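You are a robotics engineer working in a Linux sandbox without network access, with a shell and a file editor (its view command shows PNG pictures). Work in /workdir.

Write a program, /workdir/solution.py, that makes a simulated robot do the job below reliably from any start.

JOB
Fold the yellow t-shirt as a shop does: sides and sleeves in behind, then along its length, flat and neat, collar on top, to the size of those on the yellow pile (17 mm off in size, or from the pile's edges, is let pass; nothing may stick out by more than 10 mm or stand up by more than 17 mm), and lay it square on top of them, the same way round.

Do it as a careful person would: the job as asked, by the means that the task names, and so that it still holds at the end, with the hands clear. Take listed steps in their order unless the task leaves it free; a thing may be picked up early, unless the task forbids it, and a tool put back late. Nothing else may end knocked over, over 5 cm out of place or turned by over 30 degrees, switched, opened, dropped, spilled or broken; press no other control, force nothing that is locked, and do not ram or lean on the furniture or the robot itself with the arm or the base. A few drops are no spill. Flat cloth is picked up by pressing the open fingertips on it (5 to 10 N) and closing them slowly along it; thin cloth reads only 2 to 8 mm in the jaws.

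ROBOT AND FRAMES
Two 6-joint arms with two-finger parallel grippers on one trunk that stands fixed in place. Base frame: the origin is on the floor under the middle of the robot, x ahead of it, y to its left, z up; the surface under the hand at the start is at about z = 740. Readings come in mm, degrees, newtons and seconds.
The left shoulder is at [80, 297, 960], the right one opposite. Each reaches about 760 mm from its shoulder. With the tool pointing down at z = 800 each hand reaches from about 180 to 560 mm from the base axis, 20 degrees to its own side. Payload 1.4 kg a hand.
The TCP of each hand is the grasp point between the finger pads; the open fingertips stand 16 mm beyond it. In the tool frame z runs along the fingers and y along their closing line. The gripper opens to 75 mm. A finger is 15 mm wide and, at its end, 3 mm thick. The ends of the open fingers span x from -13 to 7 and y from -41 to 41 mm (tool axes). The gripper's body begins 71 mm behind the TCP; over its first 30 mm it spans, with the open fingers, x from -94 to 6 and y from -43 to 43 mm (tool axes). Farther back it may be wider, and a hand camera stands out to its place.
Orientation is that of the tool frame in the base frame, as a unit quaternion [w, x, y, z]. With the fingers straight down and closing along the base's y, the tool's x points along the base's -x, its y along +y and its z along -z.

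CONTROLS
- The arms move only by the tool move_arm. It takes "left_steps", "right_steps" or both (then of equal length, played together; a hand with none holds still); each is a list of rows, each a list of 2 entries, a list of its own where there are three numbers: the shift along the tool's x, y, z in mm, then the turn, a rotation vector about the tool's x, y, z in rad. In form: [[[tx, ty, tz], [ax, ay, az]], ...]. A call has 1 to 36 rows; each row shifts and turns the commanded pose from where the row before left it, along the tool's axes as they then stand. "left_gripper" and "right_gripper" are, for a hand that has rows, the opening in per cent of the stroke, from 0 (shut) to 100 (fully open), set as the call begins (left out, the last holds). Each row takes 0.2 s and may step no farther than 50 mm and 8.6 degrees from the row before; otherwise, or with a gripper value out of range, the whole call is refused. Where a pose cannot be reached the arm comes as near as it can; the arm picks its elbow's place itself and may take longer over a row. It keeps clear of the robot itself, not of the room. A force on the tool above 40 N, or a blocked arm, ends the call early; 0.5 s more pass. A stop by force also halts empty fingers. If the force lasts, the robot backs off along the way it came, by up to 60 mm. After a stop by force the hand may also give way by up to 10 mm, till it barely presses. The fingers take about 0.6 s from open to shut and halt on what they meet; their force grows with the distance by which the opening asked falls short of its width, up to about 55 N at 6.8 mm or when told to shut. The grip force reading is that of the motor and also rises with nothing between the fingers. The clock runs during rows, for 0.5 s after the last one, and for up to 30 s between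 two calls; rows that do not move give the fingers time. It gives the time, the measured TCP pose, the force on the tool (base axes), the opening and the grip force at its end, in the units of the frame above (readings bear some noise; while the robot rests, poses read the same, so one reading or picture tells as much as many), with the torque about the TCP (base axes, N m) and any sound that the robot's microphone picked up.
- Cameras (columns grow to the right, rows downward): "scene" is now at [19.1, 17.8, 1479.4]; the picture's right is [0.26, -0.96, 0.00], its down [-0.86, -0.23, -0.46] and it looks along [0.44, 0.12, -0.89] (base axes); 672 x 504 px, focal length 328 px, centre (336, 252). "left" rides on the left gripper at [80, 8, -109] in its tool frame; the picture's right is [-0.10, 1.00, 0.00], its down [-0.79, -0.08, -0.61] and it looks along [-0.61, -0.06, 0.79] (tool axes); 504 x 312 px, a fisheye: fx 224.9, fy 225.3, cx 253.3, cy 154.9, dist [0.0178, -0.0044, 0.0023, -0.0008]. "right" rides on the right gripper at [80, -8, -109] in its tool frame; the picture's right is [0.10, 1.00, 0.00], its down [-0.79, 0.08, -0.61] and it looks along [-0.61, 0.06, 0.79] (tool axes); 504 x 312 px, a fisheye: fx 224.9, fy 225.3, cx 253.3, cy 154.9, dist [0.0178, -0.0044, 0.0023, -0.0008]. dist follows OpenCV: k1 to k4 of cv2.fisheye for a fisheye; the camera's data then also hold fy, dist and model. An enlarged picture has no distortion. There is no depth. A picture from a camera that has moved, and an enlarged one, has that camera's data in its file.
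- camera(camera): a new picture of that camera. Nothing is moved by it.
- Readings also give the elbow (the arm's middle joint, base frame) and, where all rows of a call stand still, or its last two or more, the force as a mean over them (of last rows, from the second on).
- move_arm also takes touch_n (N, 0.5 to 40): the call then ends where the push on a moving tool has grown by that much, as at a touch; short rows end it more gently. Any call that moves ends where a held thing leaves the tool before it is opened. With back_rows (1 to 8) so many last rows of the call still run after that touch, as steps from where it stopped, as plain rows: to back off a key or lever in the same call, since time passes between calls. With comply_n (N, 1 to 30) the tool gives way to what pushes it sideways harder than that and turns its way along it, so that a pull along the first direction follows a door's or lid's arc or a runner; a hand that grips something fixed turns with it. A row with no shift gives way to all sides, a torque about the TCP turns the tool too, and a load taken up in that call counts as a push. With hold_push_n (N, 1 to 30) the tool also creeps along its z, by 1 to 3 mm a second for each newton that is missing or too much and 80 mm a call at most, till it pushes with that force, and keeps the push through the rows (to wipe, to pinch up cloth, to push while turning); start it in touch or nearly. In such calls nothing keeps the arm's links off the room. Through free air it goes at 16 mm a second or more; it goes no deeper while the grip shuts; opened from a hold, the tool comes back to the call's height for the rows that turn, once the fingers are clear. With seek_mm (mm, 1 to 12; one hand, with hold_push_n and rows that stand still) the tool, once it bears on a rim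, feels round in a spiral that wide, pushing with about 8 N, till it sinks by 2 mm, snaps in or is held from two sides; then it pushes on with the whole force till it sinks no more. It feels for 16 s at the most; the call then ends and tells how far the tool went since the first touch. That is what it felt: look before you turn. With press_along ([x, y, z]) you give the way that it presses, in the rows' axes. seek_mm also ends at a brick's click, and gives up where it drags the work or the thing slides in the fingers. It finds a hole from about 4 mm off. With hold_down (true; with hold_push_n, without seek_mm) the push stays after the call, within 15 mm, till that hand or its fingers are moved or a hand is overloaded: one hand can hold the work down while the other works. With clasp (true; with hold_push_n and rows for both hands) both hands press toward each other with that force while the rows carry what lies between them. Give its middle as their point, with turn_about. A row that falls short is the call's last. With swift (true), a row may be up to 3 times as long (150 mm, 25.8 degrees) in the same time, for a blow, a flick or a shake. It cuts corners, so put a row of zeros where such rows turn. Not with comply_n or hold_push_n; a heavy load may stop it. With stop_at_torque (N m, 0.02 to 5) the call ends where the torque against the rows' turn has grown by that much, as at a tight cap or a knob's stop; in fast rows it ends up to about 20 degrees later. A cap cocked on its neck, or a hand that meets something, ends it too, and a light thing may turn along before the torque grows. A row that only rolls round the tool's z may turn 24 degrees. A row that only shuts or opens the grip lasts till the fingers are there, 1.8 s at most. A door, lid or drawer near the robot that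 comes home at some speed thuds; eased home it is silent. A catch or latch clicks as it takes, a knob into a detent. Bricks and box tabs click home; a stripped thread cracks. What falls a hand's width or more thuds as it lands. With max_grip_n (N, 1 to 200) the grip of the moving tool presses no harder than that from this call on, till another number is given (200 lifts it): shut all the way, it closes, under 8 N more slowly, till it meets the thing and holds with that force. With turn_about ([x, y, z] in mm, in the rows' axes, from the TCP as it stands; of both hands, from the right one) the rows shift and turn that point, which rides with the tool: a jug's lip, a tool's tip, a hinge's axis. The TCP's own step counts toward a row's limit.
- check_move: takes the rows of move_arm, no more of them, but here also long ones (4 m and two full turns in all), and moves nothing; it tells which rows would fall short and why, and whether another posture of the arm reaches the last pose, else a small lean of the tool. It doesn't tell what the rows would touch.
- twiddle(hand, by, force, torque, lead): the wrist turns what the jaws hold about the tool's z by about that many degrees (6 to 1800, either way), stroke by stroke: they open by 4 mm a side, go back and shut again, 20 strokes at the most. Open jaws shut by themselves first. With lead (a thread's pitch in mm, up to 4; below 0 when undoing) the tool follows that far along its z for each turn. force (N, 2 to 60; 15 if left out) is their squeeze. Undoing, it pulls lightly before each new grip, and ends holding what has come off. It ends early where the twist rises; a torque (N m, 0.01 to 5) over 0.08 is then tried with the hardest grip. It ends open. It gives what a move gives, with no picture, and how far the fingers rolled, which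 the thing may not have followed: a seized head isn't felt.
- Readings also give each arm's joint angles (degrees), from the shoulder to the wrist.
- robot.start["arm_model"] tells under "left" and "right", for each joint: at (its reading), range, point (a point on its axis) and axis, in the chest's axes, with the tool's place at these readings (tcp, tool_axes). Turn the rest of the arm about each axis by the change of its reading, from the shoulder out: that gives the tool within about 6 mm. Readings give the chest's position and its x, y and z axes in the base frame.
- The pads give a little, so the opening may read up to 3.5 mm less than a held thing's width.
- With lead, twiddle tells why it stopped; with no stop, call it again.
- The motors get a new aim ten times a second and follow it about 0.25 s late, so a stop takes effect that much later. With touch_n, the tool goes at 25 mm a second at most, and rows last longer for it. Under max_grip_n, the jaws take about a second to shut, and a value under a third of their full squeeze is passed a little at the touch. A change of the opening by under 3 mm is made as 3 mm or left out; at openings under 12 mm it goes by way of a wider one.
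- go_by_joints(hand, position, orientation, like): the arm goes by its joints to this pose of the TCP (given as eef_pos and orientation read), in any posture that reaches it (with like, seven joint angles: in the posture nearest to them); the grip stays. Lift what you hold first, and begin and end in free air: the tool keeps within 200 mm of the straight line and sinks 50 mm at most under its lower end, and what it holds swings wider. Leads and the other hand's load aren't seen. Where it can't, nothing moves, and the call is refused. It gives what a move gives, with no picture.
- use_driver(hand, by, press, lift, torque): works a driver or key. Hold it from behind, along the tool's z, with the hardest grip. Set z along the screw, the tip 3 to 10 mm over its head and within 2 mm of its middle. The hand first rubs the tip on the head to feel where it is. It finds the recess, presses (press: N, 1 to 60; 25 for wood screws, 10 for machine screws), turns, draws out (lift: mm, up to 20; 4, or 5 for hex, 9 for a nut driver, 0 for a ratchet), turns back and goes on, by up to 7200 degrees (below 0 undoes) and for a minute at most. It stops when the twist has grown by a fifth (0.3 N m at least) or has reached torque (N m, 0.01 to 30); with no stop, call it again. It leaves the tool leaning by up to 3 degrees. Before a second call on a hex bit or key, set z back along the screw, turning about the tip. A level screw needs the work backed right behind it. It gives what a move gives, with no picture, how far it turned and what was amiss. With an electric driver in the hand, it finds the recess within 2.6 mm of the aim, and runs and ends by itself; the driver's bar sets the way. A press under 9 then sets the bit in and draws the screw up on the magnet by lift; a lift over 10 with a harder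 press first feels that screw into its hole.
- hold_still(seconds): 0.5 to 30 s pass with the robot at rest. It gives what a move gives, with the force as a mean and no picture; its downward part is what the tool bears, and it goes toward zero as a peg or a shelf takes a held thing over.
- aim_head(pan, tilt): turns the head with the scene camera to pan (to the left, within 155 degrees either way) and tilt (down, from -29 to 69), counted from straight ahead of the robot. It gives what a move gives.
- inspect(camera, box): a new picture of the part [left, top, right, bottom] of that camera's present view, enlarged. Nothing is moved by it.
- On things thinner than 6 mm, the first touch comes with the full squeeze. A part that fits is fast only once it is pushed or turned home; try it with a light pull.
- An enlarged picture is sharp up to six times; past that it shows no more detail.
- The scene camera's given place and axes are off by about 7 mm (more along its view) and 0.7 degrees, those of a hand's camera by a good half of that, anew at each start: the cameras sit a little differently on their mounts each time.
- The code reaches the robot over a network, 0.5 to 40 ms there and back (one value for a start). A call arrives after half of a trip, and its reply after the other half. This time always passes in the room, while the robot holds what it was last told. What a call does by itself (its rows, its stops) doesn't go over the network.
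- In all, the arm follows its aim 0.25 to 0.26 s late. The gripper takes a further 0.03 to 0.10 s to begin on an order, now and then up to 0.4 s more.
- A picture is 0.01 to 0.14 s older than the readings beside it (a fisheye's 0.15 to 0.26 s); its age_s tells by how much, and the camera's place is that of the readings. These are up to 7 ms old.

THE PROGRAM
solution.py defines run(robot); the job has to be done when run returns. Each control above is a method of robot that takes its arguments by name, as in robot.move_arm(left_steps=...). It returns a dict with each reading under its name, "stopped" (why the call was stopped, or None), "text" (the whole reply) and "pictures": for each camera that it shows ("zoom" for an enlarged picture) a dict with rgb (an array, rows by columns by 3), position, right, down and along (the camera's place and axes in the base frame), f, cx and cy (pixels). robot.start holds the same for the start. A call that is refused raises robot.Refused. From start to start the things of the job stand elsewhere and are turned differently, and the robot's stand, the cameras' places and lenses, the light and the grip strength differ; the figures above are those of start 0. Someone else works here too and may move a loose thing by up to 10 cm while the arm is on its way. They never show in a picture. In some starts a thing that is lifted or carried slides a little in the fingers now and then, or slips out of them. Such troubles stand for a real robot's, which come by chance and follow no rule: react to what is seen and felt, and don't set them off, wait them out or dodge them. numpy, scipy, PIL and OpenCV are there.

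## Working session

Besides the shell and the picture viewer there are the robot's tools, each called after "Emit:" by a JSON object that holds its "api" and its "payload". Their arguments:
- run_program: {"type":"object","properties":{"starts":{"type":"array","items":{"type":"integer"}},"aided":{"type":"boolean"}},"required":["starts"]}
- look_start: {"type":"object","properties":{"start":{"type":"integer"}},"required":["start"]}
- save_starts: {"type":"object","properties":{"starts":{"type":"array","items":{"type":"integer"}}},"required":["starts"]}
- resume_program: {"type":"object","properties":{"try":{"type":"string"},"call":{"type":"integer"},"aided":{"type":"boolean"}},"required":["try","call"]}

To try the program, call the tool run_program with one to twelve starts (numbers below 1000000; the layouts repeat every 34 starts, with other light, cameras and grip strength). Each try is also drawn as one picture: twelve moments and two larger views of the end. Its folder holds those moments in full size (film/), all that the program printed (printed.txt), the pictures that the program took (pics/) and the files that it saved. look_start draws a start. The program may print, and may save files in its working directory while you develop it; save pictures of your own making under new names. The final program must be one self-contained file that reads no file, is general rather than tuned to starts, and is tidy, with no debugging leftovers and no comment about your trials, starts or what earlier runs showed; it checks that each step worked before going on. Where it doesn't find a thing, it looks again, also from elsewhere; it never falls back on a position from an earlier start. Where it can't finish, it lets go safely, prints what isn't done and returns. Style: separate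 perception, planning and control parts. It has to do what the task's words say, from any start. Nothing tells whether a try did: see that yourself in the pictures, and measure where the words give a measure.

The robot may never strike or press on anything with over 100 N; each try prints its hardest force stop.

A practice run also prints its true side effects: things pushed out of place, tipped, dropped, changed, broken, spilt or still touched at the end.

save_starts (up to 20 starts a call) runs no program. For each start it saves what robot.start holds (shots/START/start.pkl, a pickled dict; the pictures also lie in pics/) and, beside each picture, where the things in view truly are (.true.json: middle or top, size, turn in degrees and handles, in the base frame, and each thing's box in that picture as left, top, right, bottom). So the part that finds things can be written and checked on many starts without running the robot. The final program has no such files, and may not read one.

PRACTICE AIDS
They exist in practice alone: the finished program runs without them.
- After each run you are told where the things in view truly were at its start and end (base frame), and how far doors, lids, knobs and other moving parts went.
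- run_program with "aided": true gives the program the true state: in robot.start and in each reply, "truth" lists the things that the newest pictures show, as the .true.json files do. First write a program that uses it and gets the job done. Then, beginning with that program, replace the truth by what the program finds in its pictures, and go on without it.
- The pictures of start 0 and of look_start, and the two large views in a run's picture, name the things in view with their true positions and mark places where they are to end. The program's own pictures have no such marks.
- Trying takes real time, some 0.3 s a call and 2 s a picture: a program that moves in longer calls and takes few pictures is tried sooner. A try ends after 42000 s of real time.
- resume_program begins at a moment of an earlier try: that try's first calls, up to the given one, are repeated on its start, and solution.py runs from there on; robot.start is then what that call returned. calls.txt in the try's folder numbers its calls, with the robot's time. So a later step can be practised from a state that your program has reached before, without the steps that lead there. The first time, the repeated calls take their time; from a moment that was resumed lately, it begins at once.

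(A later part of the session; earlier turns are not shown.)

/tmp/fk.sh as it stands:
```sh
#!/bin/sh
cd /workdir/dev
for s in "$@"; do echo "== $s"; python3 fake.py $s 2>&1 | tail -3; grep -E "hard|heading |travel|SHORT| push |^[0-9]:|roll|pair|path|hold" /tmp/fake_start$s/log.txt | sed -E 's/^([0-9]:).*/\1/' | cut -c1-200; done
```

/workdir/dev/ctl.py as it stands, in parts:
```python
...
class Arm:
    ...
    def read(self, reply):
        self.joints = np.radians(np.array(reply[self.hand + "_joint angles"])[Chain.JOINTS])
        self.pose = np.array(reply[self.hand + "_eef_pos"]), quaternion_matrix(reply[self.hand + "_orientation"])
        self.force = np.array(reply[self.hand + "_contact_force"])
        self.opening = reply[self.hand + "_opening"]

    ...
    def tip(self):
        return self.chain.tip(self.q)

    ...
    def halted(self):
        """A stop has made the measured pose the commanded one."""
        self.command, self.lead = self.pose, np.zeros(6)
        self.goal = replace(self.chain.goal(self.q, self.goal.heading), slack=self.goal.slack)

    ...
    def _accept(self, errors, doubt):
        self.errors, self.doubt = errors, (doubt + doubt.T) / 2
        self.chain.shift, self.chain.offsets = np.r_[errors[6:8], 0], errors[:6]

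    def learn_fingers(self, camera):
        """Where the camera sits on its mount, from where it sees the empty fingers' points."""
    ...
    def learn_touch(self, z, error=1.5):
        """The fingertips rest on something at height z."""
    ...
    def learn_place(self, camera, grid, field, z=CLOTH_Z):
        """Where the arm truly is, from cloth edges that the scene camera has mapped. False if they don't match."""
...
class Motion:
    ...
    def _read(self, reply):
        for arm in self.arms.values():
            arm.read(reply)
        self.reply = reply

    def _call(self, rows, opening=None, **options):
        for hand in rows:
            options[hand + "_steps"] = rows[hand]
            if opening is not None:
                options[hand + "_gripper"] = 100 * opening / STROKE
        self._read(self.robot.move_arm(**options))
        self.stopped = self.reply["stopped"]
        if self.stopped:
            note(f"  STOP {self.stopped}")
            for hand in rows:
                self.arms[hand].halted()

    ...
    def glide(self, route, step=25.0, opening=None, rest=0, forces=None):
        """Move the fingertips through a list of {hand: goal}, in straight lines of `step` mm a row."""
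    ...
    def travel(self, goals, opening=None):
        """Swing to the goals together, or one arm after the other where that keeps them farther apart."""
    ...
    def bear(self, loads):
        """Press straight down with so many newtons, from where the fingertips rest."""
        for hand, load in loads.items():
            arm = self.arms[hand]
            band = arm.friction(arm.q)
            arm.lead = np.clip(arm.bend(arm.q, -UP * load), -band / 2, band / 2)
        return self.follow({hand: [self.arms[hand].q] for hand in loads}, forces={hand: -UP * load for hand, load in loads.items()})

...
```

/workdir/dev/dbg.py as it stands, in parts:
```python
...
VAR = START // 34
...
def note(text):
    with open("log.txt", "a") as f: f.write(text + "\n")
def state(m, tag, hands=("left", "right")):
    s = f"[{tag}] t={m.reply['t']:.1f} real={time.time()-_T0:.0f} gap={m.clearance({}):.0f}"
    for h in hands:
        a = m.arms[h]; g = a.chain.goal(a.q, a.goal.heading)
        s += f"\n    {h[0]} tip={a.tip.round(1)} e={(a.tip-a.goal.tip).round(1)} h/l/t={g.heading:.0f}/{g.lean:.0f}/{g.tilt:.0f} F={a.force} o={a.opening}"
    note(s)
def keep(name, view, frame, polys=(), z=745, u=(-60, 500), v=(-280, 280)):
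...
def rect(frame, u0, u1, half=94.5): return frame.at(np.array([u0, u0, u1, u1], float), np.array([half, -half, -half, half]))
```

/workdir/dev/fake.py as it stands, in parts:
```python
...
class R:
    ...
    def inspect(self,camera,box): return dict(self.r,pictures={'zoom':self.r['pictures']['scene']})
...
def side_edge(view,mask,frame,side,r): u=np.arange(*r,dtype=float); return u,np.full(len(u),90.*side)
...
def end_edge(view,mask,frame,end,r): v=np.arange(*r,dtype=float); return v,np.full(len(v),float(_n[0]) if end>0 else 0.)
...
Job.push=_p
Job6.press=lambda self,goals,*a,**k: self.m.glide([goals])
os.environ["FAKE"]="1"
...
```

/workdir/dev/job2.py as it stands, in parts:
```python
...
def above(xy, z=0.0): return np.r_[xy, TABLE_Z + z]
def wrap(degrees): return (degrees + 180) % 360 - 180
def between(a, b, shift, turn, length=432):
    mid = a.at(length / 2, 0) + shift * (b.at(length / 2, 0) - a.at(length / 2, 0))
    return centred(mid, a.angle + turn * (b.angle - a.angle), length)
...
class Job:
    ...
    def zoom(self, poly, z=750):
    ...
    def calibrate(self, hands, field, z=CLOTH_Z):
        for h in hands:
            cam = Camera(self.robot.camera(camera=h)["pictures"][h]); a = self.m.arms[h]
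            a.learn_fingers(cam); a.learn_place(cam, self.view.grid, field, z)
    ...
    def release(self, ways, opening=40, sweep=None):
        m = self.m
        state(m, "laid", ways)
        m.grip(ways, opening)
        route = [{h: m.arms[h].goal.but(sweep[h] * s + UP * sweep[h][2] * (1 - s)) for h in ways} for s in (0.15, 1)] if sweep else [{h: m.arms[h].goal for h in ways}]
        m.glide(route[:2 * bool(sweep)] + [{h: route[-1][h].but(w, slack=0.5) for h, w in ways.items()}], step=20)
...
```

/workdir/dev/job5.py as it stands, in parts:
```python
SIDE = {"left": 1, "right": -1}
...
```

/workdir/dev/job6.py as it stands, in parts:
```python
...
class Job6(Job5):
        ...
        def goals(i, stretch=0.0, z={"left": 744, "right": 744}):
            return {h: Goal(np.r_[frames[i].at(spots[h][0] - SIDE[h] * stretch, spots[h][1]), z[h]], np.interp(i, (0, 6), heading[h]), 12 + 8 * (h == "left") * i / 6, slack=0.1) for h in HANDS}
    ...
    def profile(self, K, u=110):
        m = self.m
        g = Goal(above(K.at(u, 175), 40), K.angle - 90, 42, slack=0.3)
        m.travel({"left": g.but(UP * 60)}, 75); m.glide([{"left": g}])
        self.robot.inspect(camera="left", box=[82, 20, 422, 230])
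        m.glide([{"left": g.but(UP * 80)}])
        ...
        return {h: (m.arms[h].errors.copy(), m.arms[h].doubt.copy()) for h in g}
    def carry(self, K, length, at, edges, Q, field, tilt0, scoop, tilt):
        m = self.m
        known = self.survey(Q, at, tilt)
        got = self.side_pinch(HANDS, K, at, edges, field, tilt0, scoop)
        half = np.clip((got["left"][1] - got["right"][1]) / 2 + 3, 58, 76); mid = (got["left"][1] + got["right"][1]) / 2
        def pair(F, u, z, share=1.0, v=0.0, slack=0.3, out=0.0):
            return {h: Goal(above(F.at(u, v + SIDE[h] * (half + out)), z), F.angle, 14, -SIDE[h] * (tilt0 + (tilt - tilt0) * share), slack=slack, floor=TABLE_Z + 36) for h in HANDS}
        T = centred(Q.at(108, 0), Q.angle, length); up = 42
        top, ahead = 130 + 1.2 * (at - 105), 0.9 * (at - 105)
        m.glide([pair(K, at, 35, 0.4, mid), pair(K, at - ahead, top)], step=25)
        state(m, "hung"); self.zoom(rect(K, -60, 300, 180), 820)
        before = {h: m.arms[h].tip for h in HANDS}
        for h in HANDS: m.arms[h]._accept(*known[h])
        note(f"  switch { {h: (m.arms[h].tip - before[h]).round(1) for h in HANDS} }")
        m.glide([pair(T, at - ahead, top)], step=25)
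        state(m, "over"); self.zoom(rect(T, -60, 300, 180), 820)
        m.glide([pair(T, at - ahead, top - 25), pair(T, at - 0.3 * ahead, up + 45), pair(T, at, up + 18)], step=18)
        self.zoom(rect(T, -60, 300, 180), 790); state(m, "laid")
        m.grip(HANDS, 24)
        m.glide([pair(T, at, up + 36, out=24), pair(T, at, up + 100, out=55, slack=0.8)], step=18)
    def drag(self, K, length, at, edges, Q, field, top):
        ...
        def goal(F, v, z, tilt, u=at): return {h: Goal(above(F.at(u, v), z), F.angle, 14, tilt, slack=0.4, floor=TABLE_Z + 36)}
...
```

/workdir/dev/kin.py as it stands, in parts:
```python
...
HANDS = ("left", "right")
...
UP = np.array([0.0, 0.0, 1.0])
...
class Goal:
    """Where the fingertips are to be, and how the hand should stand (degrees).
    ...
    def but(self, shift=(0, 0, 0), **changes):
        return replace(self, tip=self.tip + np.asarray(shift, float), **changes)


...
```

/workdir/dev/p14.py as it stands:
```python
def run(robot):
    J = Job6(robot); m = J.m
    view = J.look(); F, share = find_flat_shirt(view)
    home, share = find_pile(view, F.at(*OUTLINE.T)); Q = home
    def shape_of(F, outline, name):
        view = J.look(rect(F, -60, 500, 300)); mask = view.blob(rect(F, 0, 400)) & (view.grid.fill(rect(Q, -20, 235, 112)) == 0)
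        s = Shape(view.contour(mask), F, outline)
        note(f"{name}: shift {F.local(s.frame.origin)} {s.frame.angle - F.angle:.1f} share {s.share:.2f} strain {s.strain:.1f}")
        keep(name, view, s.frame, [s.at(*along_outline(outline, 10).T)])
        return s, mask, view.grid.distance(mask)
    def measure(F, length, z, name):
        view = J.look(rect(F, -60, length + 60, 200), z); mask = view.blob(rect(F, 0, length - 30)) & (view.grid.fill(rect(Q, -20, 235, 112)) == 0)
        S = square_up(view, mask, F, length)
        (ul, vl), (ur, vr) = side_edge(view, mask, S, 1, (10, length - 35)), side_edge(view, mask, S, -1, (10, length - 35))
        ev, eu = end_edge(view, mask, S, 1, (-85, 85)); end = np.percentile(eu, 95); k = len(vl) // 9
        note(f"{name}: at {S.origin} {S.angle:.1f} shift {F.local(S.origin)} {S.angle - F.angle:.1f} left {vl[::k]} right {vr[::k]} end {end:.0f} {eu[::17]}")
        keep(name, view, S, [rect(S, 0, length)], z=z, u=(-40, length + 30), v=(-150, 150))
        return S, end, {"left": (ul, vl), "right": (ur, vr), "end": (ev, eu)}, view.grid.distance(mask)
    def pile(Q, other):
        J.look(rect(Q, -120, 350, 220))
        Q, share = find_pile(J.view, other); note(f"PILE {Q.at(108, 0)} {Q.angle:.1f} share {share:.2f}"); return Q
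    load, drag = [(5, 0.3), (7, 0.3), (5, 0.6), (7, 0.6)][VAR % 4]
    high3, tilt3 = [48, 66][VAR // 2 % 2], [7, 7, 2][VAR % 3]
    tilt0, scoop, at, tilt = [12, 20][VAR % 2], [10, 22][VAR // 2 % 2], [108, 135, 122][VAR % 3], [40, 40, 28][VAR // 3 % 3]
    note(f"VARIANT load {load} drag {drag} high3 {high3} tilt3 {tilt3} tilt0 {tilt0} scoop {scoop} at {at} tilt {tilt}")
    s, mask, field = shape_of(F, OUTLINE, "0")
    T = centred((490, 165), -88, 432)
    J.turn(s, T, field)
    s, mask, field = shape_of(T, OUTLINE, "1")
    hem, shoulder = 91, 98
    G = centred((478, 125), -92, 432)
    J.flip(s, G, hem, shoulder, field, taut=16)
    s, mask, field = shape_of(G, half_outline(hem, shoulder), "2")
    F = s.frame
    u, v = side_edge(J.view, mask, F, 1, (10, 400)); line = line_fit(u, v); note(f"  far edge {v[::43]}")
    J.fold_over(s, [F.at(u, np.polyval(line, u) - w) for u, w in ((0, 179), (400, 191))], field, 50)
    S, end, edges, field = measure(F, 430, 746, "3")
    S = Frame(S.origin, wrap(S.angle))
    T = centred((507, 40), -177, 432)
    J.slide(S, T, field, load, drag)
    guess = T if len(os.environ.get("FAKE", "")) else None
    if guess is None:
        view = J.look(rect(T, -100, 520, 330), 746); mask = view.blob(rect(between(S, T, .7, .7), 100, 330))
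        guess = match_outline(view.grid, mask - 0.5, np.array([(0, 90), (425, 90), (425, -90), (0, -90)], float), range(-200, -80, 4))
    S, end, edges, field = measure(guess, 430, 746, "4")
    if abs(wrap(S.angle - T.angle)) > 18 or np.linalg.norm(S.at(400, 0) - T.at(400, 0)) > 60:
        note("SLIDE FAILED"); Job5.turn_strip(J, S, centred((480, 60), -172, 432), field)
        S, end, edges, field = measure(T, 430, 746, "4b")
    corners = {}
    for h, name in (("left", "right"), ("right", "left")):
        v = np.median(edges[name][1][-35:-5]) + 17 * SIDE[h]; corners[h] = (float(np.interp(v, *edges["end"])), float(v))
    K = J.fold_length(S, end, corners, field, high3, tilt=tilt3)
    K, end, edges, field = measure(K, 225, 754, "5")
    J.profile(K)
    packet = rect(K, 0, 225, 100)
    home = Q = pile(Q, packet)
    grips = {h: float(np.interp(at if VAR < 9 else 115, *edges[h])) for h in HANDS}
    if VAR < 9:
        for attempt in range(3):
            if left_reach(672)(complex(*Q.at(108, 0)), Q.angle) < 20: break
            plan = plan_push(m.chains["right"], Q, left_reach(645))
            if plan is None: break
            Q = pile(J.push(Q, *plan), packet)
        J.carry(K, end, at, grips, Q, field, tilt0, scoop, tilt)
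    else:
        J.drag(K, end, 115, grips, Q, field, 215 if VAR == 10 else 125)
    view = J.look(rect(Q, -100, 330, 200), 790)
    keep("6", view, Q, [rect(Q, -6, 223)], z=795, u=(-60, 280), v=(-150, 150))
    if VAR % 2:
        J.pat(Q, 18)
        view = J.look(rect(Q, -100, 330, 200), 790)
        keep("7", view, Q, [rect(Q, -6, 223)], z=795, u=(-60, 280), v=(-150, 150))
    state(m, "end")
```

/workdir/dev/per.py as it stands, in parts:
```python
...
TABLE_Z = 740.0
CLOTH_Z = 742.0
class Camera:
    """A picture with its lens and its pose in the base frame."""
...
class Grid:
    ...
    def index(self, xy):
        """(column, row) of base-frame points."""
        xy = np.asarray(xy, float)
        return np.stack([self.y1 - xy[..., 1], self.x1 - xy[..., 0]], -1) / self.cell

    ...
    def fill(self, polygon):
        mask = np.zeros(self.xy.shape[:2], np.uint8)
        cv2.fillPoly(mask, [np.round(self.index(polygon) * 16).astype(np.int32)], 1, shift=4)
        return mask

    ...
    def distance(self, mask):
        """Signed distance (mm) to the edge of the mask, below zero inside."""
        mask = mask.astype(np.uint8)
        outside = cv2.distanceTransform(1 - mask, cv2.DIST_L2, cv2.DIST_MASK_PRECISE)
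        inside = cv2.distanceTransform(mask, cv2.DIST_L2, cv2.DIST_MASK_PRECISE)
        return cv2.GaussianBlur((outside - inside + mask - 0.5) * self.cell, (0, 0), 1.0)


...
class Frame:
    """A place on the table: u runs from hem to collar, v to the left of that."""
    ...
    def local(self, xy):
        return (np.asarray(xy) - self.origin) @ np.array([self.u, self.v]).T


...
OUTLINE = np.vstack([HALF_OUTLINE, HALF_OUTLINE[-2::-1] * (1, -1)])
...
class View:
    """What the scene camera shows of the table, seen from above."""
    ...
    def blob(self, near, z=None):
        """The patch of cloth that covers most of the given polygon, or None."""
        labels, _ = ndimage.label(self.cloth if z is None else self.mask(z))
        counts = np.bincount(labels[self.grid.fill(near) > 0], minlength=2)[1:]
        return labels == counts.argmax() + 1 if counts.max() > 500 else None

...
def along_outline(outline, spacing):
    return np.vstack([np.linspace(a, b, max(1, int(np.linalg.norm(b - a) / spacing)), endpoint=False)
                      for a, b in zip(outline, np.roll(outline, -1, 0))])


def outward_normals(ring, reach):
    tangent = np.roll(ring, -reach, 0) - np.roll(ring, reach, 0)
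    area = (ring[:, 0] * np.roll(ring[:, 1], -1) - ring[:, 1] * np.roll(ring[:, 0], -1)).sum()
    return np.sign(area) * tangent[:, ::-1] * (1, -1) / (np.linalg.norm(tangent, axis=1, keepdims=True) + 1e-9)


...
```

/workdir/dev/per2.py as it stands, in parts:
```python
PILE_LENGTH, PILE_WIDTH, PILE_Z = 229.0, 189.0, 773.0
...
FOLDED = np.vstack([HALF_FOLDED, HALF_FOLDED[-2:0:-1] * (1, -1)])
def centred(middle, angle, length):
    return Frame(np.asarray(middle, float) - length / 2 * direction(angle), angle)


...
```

View /tmp/b.png

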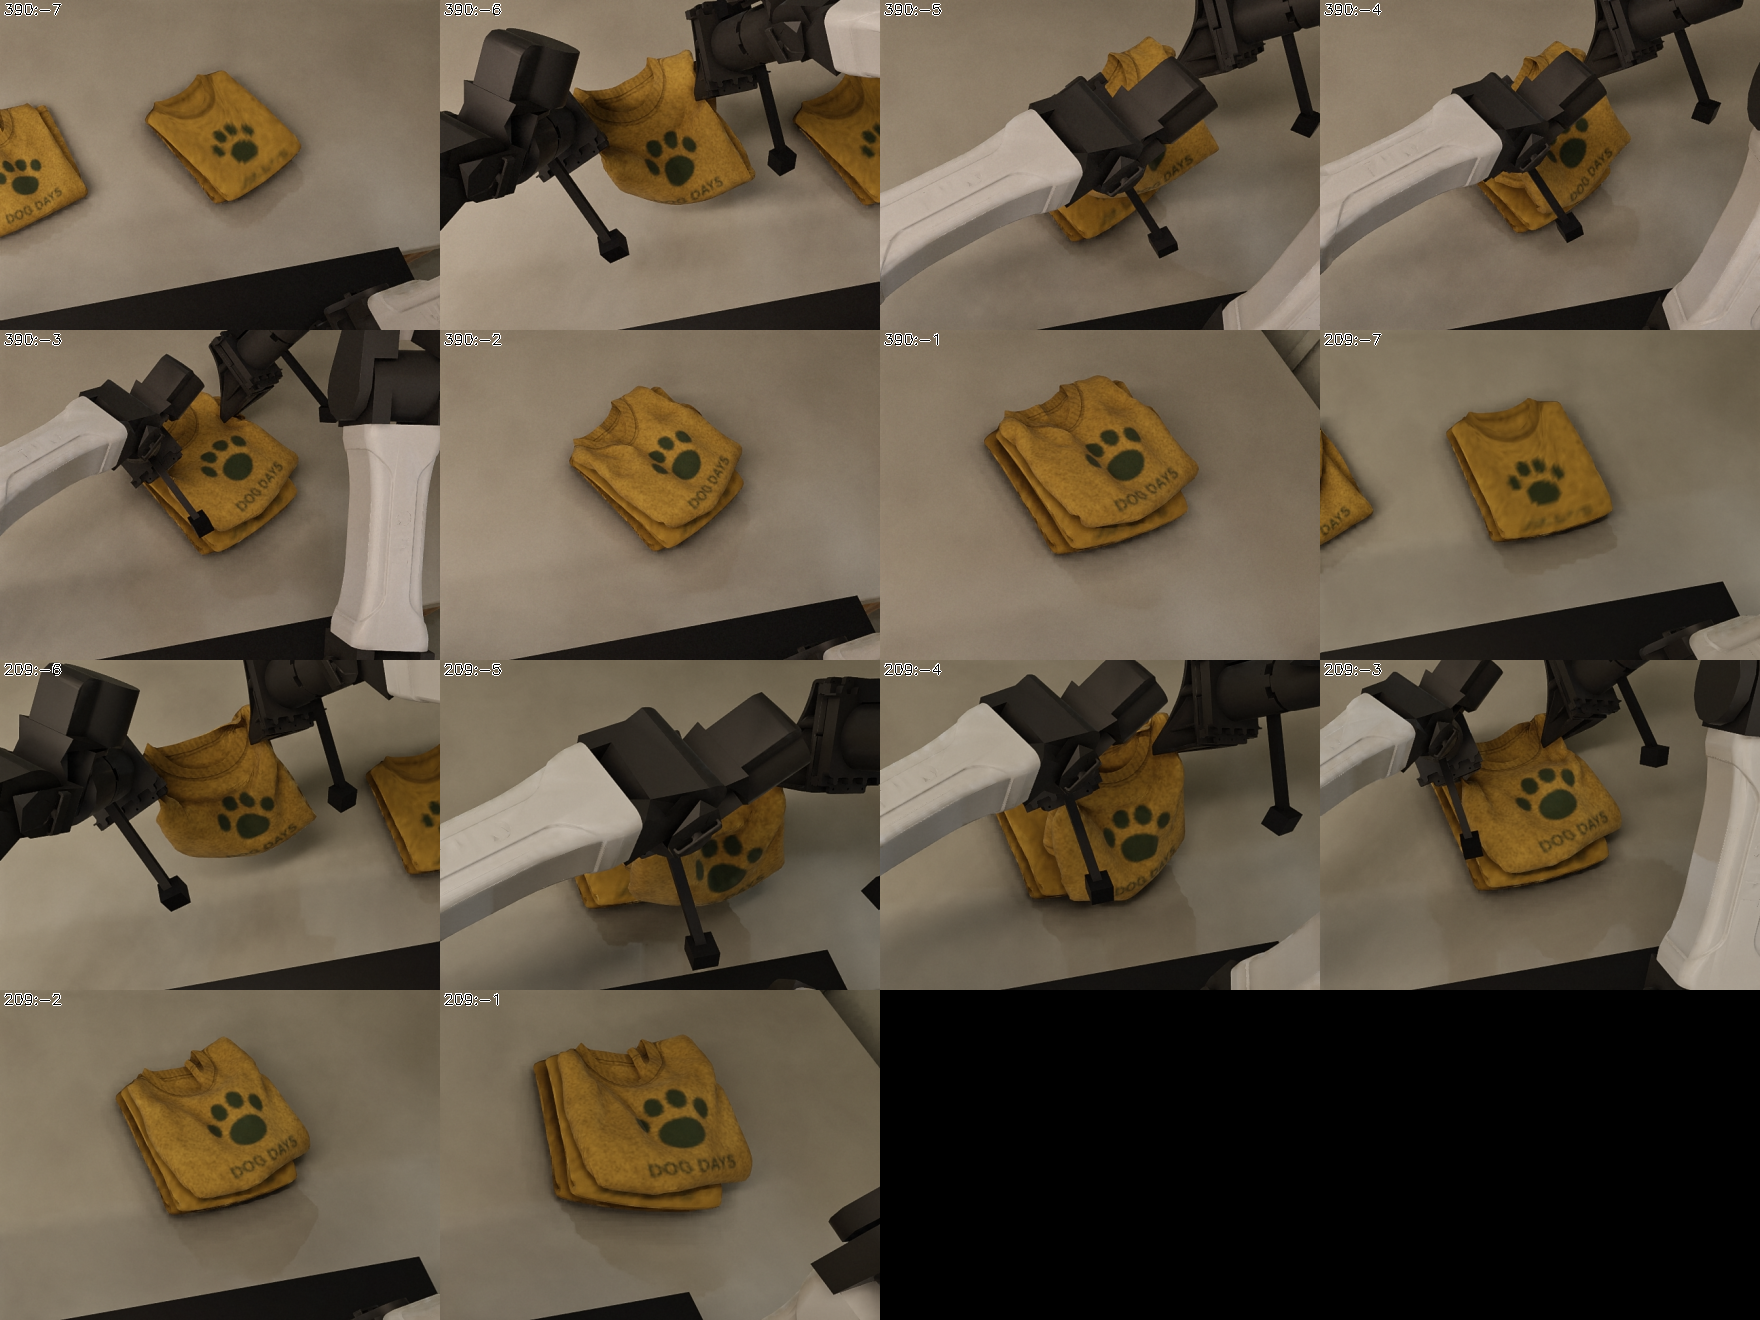

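View /tmp/a.png

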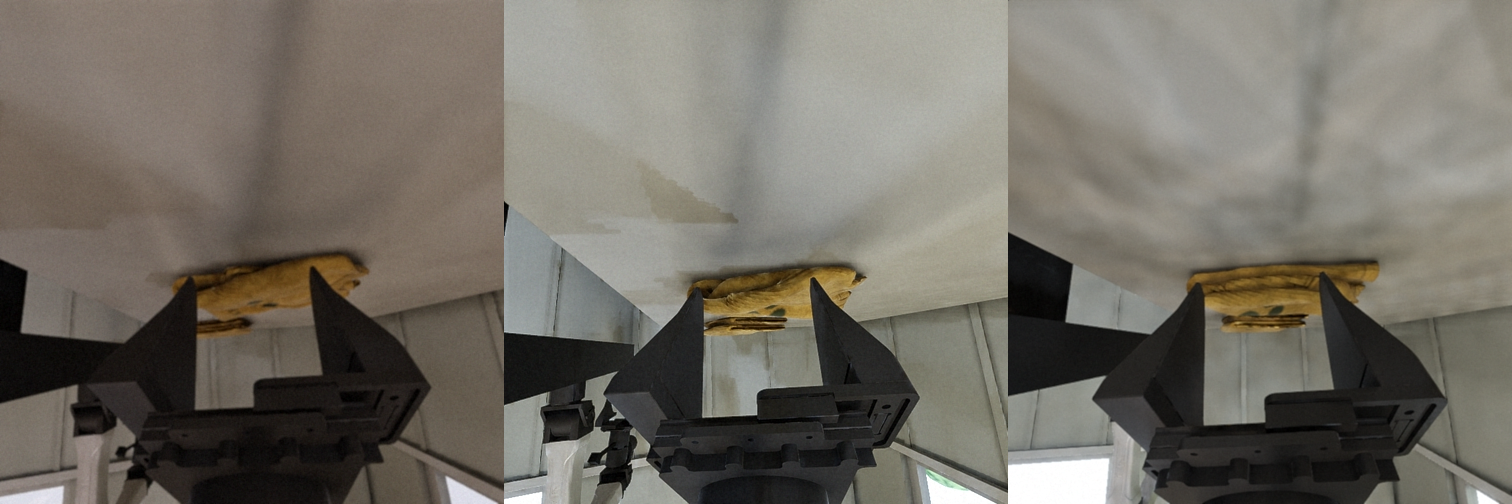

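```bash
cd /workdir/dev
python - <<'E'
s=open('ctl.py').read()
s=s.replace('''            for hand in rows:
                self.arms[hand].halted()

    def _find''','''            for arm in self.arms.values():
                arm.halted()

    def _find''')
open('ctl.py','w').write(s)
E
cat > job7.py <<'E'

def left_reach(at_u, limit, home=None):
    def miss(at, angle):
        grip = at + (at_u - 108 + 70j) * np.exp(1j * np.radians(angle))
        beyond = [np.abs(grip - (60 + 300j)) - limit, 265 - np.real(at), 2 * (-18 - angle), 2 * (angle - 24)]
        stay = 0 if home is None else 0.5 * np.abs(angle - home.angle)
        return 3 * np.sqrt(sum(np.maximum(b, 0) ** 2 for b in beyond)) + stay
    return miss

class Job7(Job6):
    def press(self, goals, harder=0, load=7.0, learn=True):
        m = self.m; todo = goals
        for depth in (2, 7, 12, 17):
            m.glide([{h: g.but(-UP * depth) for h, g in todo.items()}], step=9.5)
            todo = {h: g for h, g in todo.items() if m.arms[h].force[2] < 5 and m.arms[h].tip[2] - g.tip[2] + depth < 5}
            if not todo: break
        m.bear({h: load + harder for h in goals})
        weak = {h: load + harder for h in goals if m.arms[h].force[2] < 0.8 * load}
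        if weak: note(f"  weak {list(weak)}"); m.bear(weak)
        state(m, f"press {depth}", goals)
        for h, g in goals.items():
            arm = m.arms[h]
            if learn and abs(arm.tip[2] - g.tip[2]) < 14:
                arm.learn_touch(max(g.tip[2] + 1, TABLE_Z + (arm.opening / 2 + 3) * abs(np.sin(np.radians(g.tilt)))), 2.5)
    def peek(self, h): self.robot.inspect(camera=h, box=[172, 110, 332, 230])
    def pinch(self, goals, field, opening=40, z=CLOTH_Z, deeper=None, show=()):
        m = self.m
        if field is not None:
            m.travel({h: g.but(UP * 70) for h, g in goals.items()}, opening)
            self.calibrate(goals, field, z)
        todo = dict(goals)
        for attempt in range(3):
            m.glide([{h: g.but(UP * 26) for h, g in todo.items()}], step=15, opening=opening + 8 * attempt)
            self.press(todo, 2 * attempt)
            for h in show:
                if h in todo: self.peek(h)
            m.grip(todo, 0, max_grip_n=40)
            for h in show:
                if h in todo: self.peek(h)
            note("  landed " + str({h: ((m.arms[h].tip - goals[h].tip).round(1), m.arms[h].opening, m.arms[h].force[2]) for h in todo}))
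            todo = {h: g.but(deeper[h] if deeper else 0) for h, g in todo.items() if not 0.8 < m.arms[h].opening < 12}
            if not todo: return True
            note("  MISSED " + str(list(todo)))
            if attempt == 2: return False
            m.grip(todo, 26)
            m.glide([{h: g.but(UP * 48) for h, g in todo.items()}], step=20)
    def turn_strip(self, S, T, field, spot, load):
        m = self.m
        frames = [between(S, T, s, s) for s in np.linspace(0, 1, 7)]
        def way(heading, uv, lean, z, slack):
            return [Goal(above(F.at(*uv), z if i else 2), heading + F.angle - S.angle, lean, slack=slack if i else 0) for i, F in enumerate(frames)]
        left, right = way(wrap(S.angle + 115), (spot, 0), 8, 12, .6), way(wrap(S.angle + 180), (400, 0), 8, 2, .1)
        m.travel({"left": left[0].but(UP * 70), "right": right[0].but(UP * 70)}, 30)
        self.calibrate(HANDS, field, 746)
        self.pinch({"left": left[0]}, None, 30)
        m.glide([{"right": right[0].but(UP * 26)}], step=15, opening=14)
        self.press({"right": right[0]}, load=load, learn=False)
        left = way(left[0].heading, S.local(m.arms["left"].tip[:2]) + (-5, 0), 8, 12, .6)
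        right = way(right[0].heading, S.local(m.arms["right"].tip[:2]), 8, m.arms["right"].tip[2] - TABLE_Z, .1)
        m.arms["right"].goal = replace(right[0], tip=m.arms["right"].tip)
        for part in ((1, 2, 3), (4, 5, 6)):
            w = right[part[-1]].tip - right[part[0] - 1].tip
            m.glide([{"left": left[i], "right": right[i]} for i in part], step=24, forces={"left": np.zeros(3), "right": load * (0.4 * w / np.linalg.norm(w) - UP)}); state(m, "slid")
        m.grip(["left"], 44)
        here = m.arms["right"].chain.goal(m.arms["right"].q, m.arms["right"].goal.heading)
        m.glide([{"left": left[-1].but(UP * d), "right": here.but(UP * d, slack=0.3)} for d in (3, 60)], step=22)
    def fold_length(self, S, end, corners, field, high, inside, turns, length=225, tilt=4):
        m = self.m; opening = {h: inside[h] + 12 for h in HANDS}
        lean = {"left": 36, "right": 26}
        g = {h: Goal(above(S.at(corners[h][0] - inside[h] + opening[h] / 2, corners[h][1]), 3), wrap(S.angle + 90 * SIDE[h]), lean[h], tilt * SIDE[h], slack=0.02, floor=TABLE_Z + 36 * (h == "right")) for h in HANDS}
        deeper = {h: np.r_[-S.u * 5 + S.v * SIDE[h] * 4, 0] for h in HANDS}
        m.travel({h: x.but(UP * 70) for h, x in g.items()}, 44)
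        self.calibrate(HANDS, field, 746)
        if turns:
            m.glide([{"right": g["right"].but(np.r_[S.v * 45, 80]), "left": g["left"].but(UP * 60, lean=12)}])
            self.pinch({"left": g["left"].but(lean=12)}, None, opening["left"], deeper=deeper, show=["left"])
            m.glide([{"left": replace(g["left"], tip=m.arms["left"].tip + UP * 14, lean=lean["left"] + 3), "right": g["right"].but(UP * 50)}])
            self.pinch({"right": g["right"]}, None, opening["right"], deeper=deeper, show=["right"])
        else:
            self.pinch({"right": g["right"]}, None, opening["right"], deeper=deeper, show=["right"])
            self.pinch({"left": g["left"]}, None, opening["left"], deeper=deeper, show=["left"])
        note(f"  corners {corners} got { {h: S.local(m.arms[h].tip[:2]) for h in g} }")
        spot = {h: corners[h][0] - inside[h] for h in g}; held = np.mean(list(spot.values()))
        def pair(F, u, z, spread=4, slack=0.3, lean=0):
            return {h: replace(g[h], tip=above(F.at(u + spot[h] - held, corners[h][1] - SIDE[h] * spread), z), slack=slack, tilt=lean * SIDE[h]) for h in HANDS}
        back = held + (min(S.at(held, corners[h][1])[0] for h in g) - 215) / -S.u[0]
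        m.glide([pair(S, held + 24, 30, 1, lean=tilt), pair(S, held + 34, 150, lean=tilt), pair(S, back, 185, lean=tilt)], step=22)
        state(m, "towed")
        tow = back - held + 95
        guess = Frame(S.at(tow, 0), S.angle)
        view = View([self.zoom(rect(guess, -90, 260, 160))], 746)
        keep("t", view, guess, u=(-90, 300), v=(-160, 160))
        mask = view.blob(rect(guess, 0, 90, 70))
        H = guess
        if mask is not None:
            hem = np.median(end_edge(view, mask, guess, -1, (-60, 60))[1])
            sides = [np.median(side_edge(view, mask, guess, s, (hem + 10, hem + 45))[1]) for s in (1, -1)]
            note(f"  hem at {hem} sides {sides}")
            if abs(hem) < 60: H = Frame(guess.at(hem, np.mean(sides) if abs(sides[0] - sides[1] - 180) < 16 else 0), S.angle)
        fold = end - length; r = held - fold
        last = np.sqrt(r ** 2 - (high - 25) ** 2)
        m.glide([pair(H, fold + 40, 178), pair(H, fold - 40, 165), pair(H, fold - 0.62 * r, max(125, high + 30)), pair(H, fold - 0.9 * last, max(80, high + 12)), pair(H, fold - last, high)], step=22)
        self.release({h: np.r_[-S.u * 10 - S.v * SIDE[h] * 12, 45] for h in g}, 68)
        return Frame(H.at(fold, 0), wrap(S.angle + 180))
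    def survey(self, Q, at, tilt):
        m = self.m; grid = self.view.grid
        g = {h: Goal(above(Q.at(at, SIDE[h] * 72), 125), Q.angle, 14, -tilt * SIDE[h], slack=0.4) for h in HANDS}
        m.travel(g, 40); before = {h: m.arms[h].tip for h in g}
        ring = Q.at(*along_outline(FOLDED, 3).T); nearest = cKDTree(ring).query(grid.xy, distance_upper_bound=90)[1]
        field = grid.distance(grid.fill(ring))
        for h in g:
            camera = Camera(self.robot.camera(camera=h)["pictures"][h]); arm = m.arms[h]
            away = np.r_[((camera.position[:2] - ring) * outward_normals(ring, 4)).sum(1) < -20, False]
            arm.learn_fingers(camera); arm.learn_place(camera, grid, np.where(away[nearest], field, 500), PILE_Z - 5)
        note(f"  survey { {h: (m.arms[h].tip - before[h]).round(1) for h in g} }")
        return {h: (m.arms[h].errors.copy(), m.arms[h].doubt.copy()) for h in g}
    def side_pinch(self, hands, K, at, edges, field, tilt, scoop, opening=54, outside=11, lean=8):
        m = self.m; half = opening / 2 * np.cos(np.radians(tilt))
        g = {h: Goal(above(K.at(at, edges[h] + SIDE[h] * (outside - half)), (opening / 2 + 3) * np.sin(np.radians(tilt))), K.angle, lean, -tilt * SIDE[h]) for h in hands}
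        m.travel({h: x.but(UP * 80) for h, x in g.items()}, opening)
        self.calibrate(g, field, 754)
        m.glide([{h: x.but(UP * 36) for h, x in g.items()}], step=15)
        self.press(g, learn=False)
        for h in g: m.arms[h].goal = replace(g[h], tip=m.arms[h].tip); self.peek(h)
        m.glide([{h: m.arms[h].goal.but(np.r_[-K.v * SIDE[h] * scoop, 0.7 * (TABLE_Z + 2 - g[h].tip[2])]) for h in g}], step=scoop / 4, opening=0, rest=3, forces={h: -UP * 7 for h in g})
        state(m, "shut", hands)
        for h in g: self.peek(h)
        got = {h: K.local(m.arms[h].tip[:2]) for h in g}; note(f"  got {got} edges {edges} at {at}")
        return got
    def carry(self, K, length, at, edges, Q, field, tilt0, scoop, tilt, pitch):
        m = self.m
        known = self.survey(Q, at, tilt)
        got = self.side_pinch(HANDS, K, at, edges, field, tilt0, scoop)
        half = np.clip((got["left"][1] - got["right"][1]) / 2 + 3, 60, 78); mid = (got["left"][1] + got["right"][1]) / 2
        du = {h: np.clip(got[h][0] - at, -10, 10) for h in got}
        def pair(F, u, z, share=1.0, v=0.0, slack=0.3, out=0.0, raised=1.0):
            return {h: Goal(above(F.at(u + du[h], v + SIDE[h] * (half + out)), z), F.angle, 8 + pitch * raised, -SIDE[h] * (tilt0 + (tilt - tilt0) * share), slack=slack, floor=TABLE_Z + 36) for h in HANDS}
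        T = centred(Q.at(108, 0), Q.angle, length); up = 42; top = up + at + 10
        m.glide([pair(K, at - 2, 35, 0.4, mid, raised=.3), pair(K, 0.75 * at, 0.8 * at), pair(K, 0.5 * at, top)], step=25)
        state(m, "hung"); self.zoom(rect(K, -60, 300, 180), 820)
        before = {h: m.arms[h].tip for h in HANDS}
        for h in HANDS: m.arms[h]._accept(*known[h])
        note(f"  switch { {h: (m.arms[h].tip - before[h]).round(1) for h in HANDS} }")
        m.glide([pair(T, 0.4 * at, top)], step=25)
        state(m, "over"); self.zoom(rect(T, -60, 300, 180), 820)
        def arc(a, raised): return pair(T, at * np.cos(np.radians(a)), up + 14 + (at - 4) * np.sin(np.radians(a)), raised=raised)
        m.glide([pair(T, 0.4 * at, up + 0.8 * at), arc(42, 1), arc(26, .9), arc(12, .75), pair(T, at, up + 18, raised=0.5)], step=18)
        self.zoom(rect(T, -60, 300, 180), 790); state(m, "laid")
        note(f"  local { {h: T.local(m.arms[h].tip[:2]) for h in HANDS} } half {half:.0f}")
        m.grip(HANDS, 24)
        m.glide([pair(T, at, up + 36, out=24, raised=.5), pair(T, at, up + 100, out=55, slack=0.8, raised=.5)], step=18)
E
python - <<'E'
s=open('p14.py').read()
a=s.index("    load, drag = "); b=s.index('    s, mask, field = shape_of(F, OUTLINE, "0")')
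s=s[:a]+'''    spot, load = [85, 105][VAR % 2], [5, 7][VAR // 2 % 2]
    inside, inset, turns = [(42, 17, False), (32, 26, True), (42, 24, True), (32, 17, True)][VAR % 4]
    high3 = [48, 66][VAR // 4 % 2]
    at, pitch, tilt, tilt0, scoop = [(120, 25, 36, 12, 12), (145, 15, 36, 12, 20), (165, 25, 36, 18, 12), (185, 25, 30, 12, 20), (145, 30, 28, 18, 20), (165, 10, 36, 12, 12),
                                     (165, 35, 28, 12, 20), (185, 35, 36, 18, 12), (145, 25, 36, 6, 16), (115, 0, 0, 0, 0), (115, 0, 0, 0, 0), (115, 0, 0, 0, 0)][VAR]
    note(f"VARIANT spot {spot} load {load} inside {inside} inset {inset} turns {turns} high3 {high3} at {at} pitch {pitch} tilt {tilt} tilt0 {tilt0} scoop {scoop}")
'''+s[b:]
s=s.replace("J = Job6(robot)","J = Job7(robot)")
a=s.index("    T = centred((507, 40)"); b=s.index("    corners = {}")
s=s[:a]+'''    T = centred((495, 50), -174, 432)
    J.turn_strip(S, T, field, spot, load)
    S, end, edges, field = measure(Frame(T.origin, T.angle + 3), 430, 746, "4")
'''+s[b:]
s=s.replace("+ 17 * SIDE[h]; corners","+ (inset if h == 'left' else -17); corners")
s=s.replace("field, high3, tilt=tilt3)","field, high3, {'left': inside, 'right': 30}, turns)")
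s=s.replace("    J.profile(K)\n","")
s=s.replace("left_reach(672)(","left_reach(at, 675)(").replace("left_reach(645))","left_reach(at, 650, home))").replace("tilt0, scoop, tilt)","tilt0, scoop, tilt, pitch)")
s=s.replace("J.drag(K, end, 115, grips, Q, field, 215 if VAR == 10 else 125)","J.drag(K, end, 115, grips, Q, field, {9: 125, 10: 215, 11: 90}[VAR])")
open('p15.py','w').write(s)
s=open('fake.py').read()
s=s.replace("Job6.press=","Job7.press=")
open('fake.py','w').write(s)
E
./mk.sh per2.py job2.py job5.py job6.py job7.py p15.py; time /tmp/fk.sh 0 39 76 113 150 187
```

```text
== 0
t 154.70000000000005
0:
  hold left (30, 135) heading -20.0
  hold right (362, -165) heading 40.0
1:
2:
3:
4:
5:
== 39
t 177.70000000000002
0:
  hold left (30, 135) heading 0.0
  hold right (362, -165) heading 60.0
1:
2:
3:
4:
5:
  push 1 224 -10 stance -1 0 from [ 363.8 -524. ] -18.0 to 395-303j 2.1
== 76
t 163.60000000000002
0:
  hold left (30, 135) heading -20.0
  hold right (362, -165) heading 40.0
1:
2:
3:
4:
5:
  push 1 64 0 stance -1 0 from [ 388.5 -349. ] 0.0 to 388-285j 0.0
== 113
t 177.50000000000009
0:
  hold left (30, 135) heading 60.0
  hold right (362, -165) heading 40.0
1:
2:
3:
4:
5:
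  push 1 160 -20 stance -1 0 from [ 402.8 -440.1] -17.0 to 410-282j 11.6
== 150
t 151.7
0:
  hold left (30, 135) heading -19.999999999999996
  hold right (362, -165) heading 20.0
1:
2:
3:
4:
5:
== 187
t 174.90000000000003
0:
  hold left (30, 135) heading -40.0
  hold right (362, -165) heading 20.0
1:
2:
3:
4:
5:
  push 1 208 20 stance -1 0 from [ 365.3 -489.1] 28.0 to 332-287j -9.2
real	0m43.438s
user	0m43.050s
sys	0m1.916s
```

```bash
cd /workdir/dev; /tmp/fk.sh 225 261 299 336 372 376 | grep -vE "^[0-9]:|hold"; grep -E "gap=" /tmp/fake_start225/log.txt | tr '\n' ' '; sed -n '/^4:/,/towed/p' /tmp/fake_start225/log.txt | cut -c1-200
```

```text
== 225
t 164.80000000000004
  push 1 128 -10 stance -1 0 from [ 303.9 -422.8] -20.0 to 335-299j -8.5
== 261
t 163.10000000000005
== 299
t 163.40000000000003
  push 1 160 0 stance -1 0 from [ 399.5 -446. ] 0.0 to 400-286j 0.0
== 336
t 152.1
== 372
t 145.00000000000003
== 376
t 149.90000000000003
[laid] t=18.1 real=1 gap=171 [top] t=36.5 real=2 gap=186 [laid] t=41.0 real=2 gap=189 [laid] t=61.0 real=3 gap=110 [slid] t=81.4 real=3 gap=161 [slid] t=83.7 real=3 gap=56 [towed] t=107.6 real=4 gap=58 [laid] t=111.3 real=4 gap=58 [pushed] t=127.7 real=5 gap=532 [shut] t=145.6 real=6 gap=53 [hung] t=148.9 real=6 gap=86 [over] t=152.2 real=6 gap=82 [laid] t=155.7 real=6 gap=89 [end] t=164.8 real=6 gap=465 4: at [709.8  72.6] -171.0 shift [0. 0.] 0.0 left [90. 90. 90. 90. 90. 90. 90. 90. 90. 90.] right [-90. -90. -90. -90. -90. -90. -90. -90. -90. -90.] end 430 [430. 430. 430. 430. 430. 430. 430. 430. 4
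  landed {'left': (array([ 0., -0., -0.]), 2.5, np.float64(0.1))}
  landed {'right': (array([0., 0., 0.]), 2.5, np.float64(0.7))}
  corners {'left': (430.0, -66.0), 'right': (430.0, 73.0)} got {'left': array([415., -66.]), 'right': array([421.,  73.])}
[towed] t=107.6 real=4 gap=58
```

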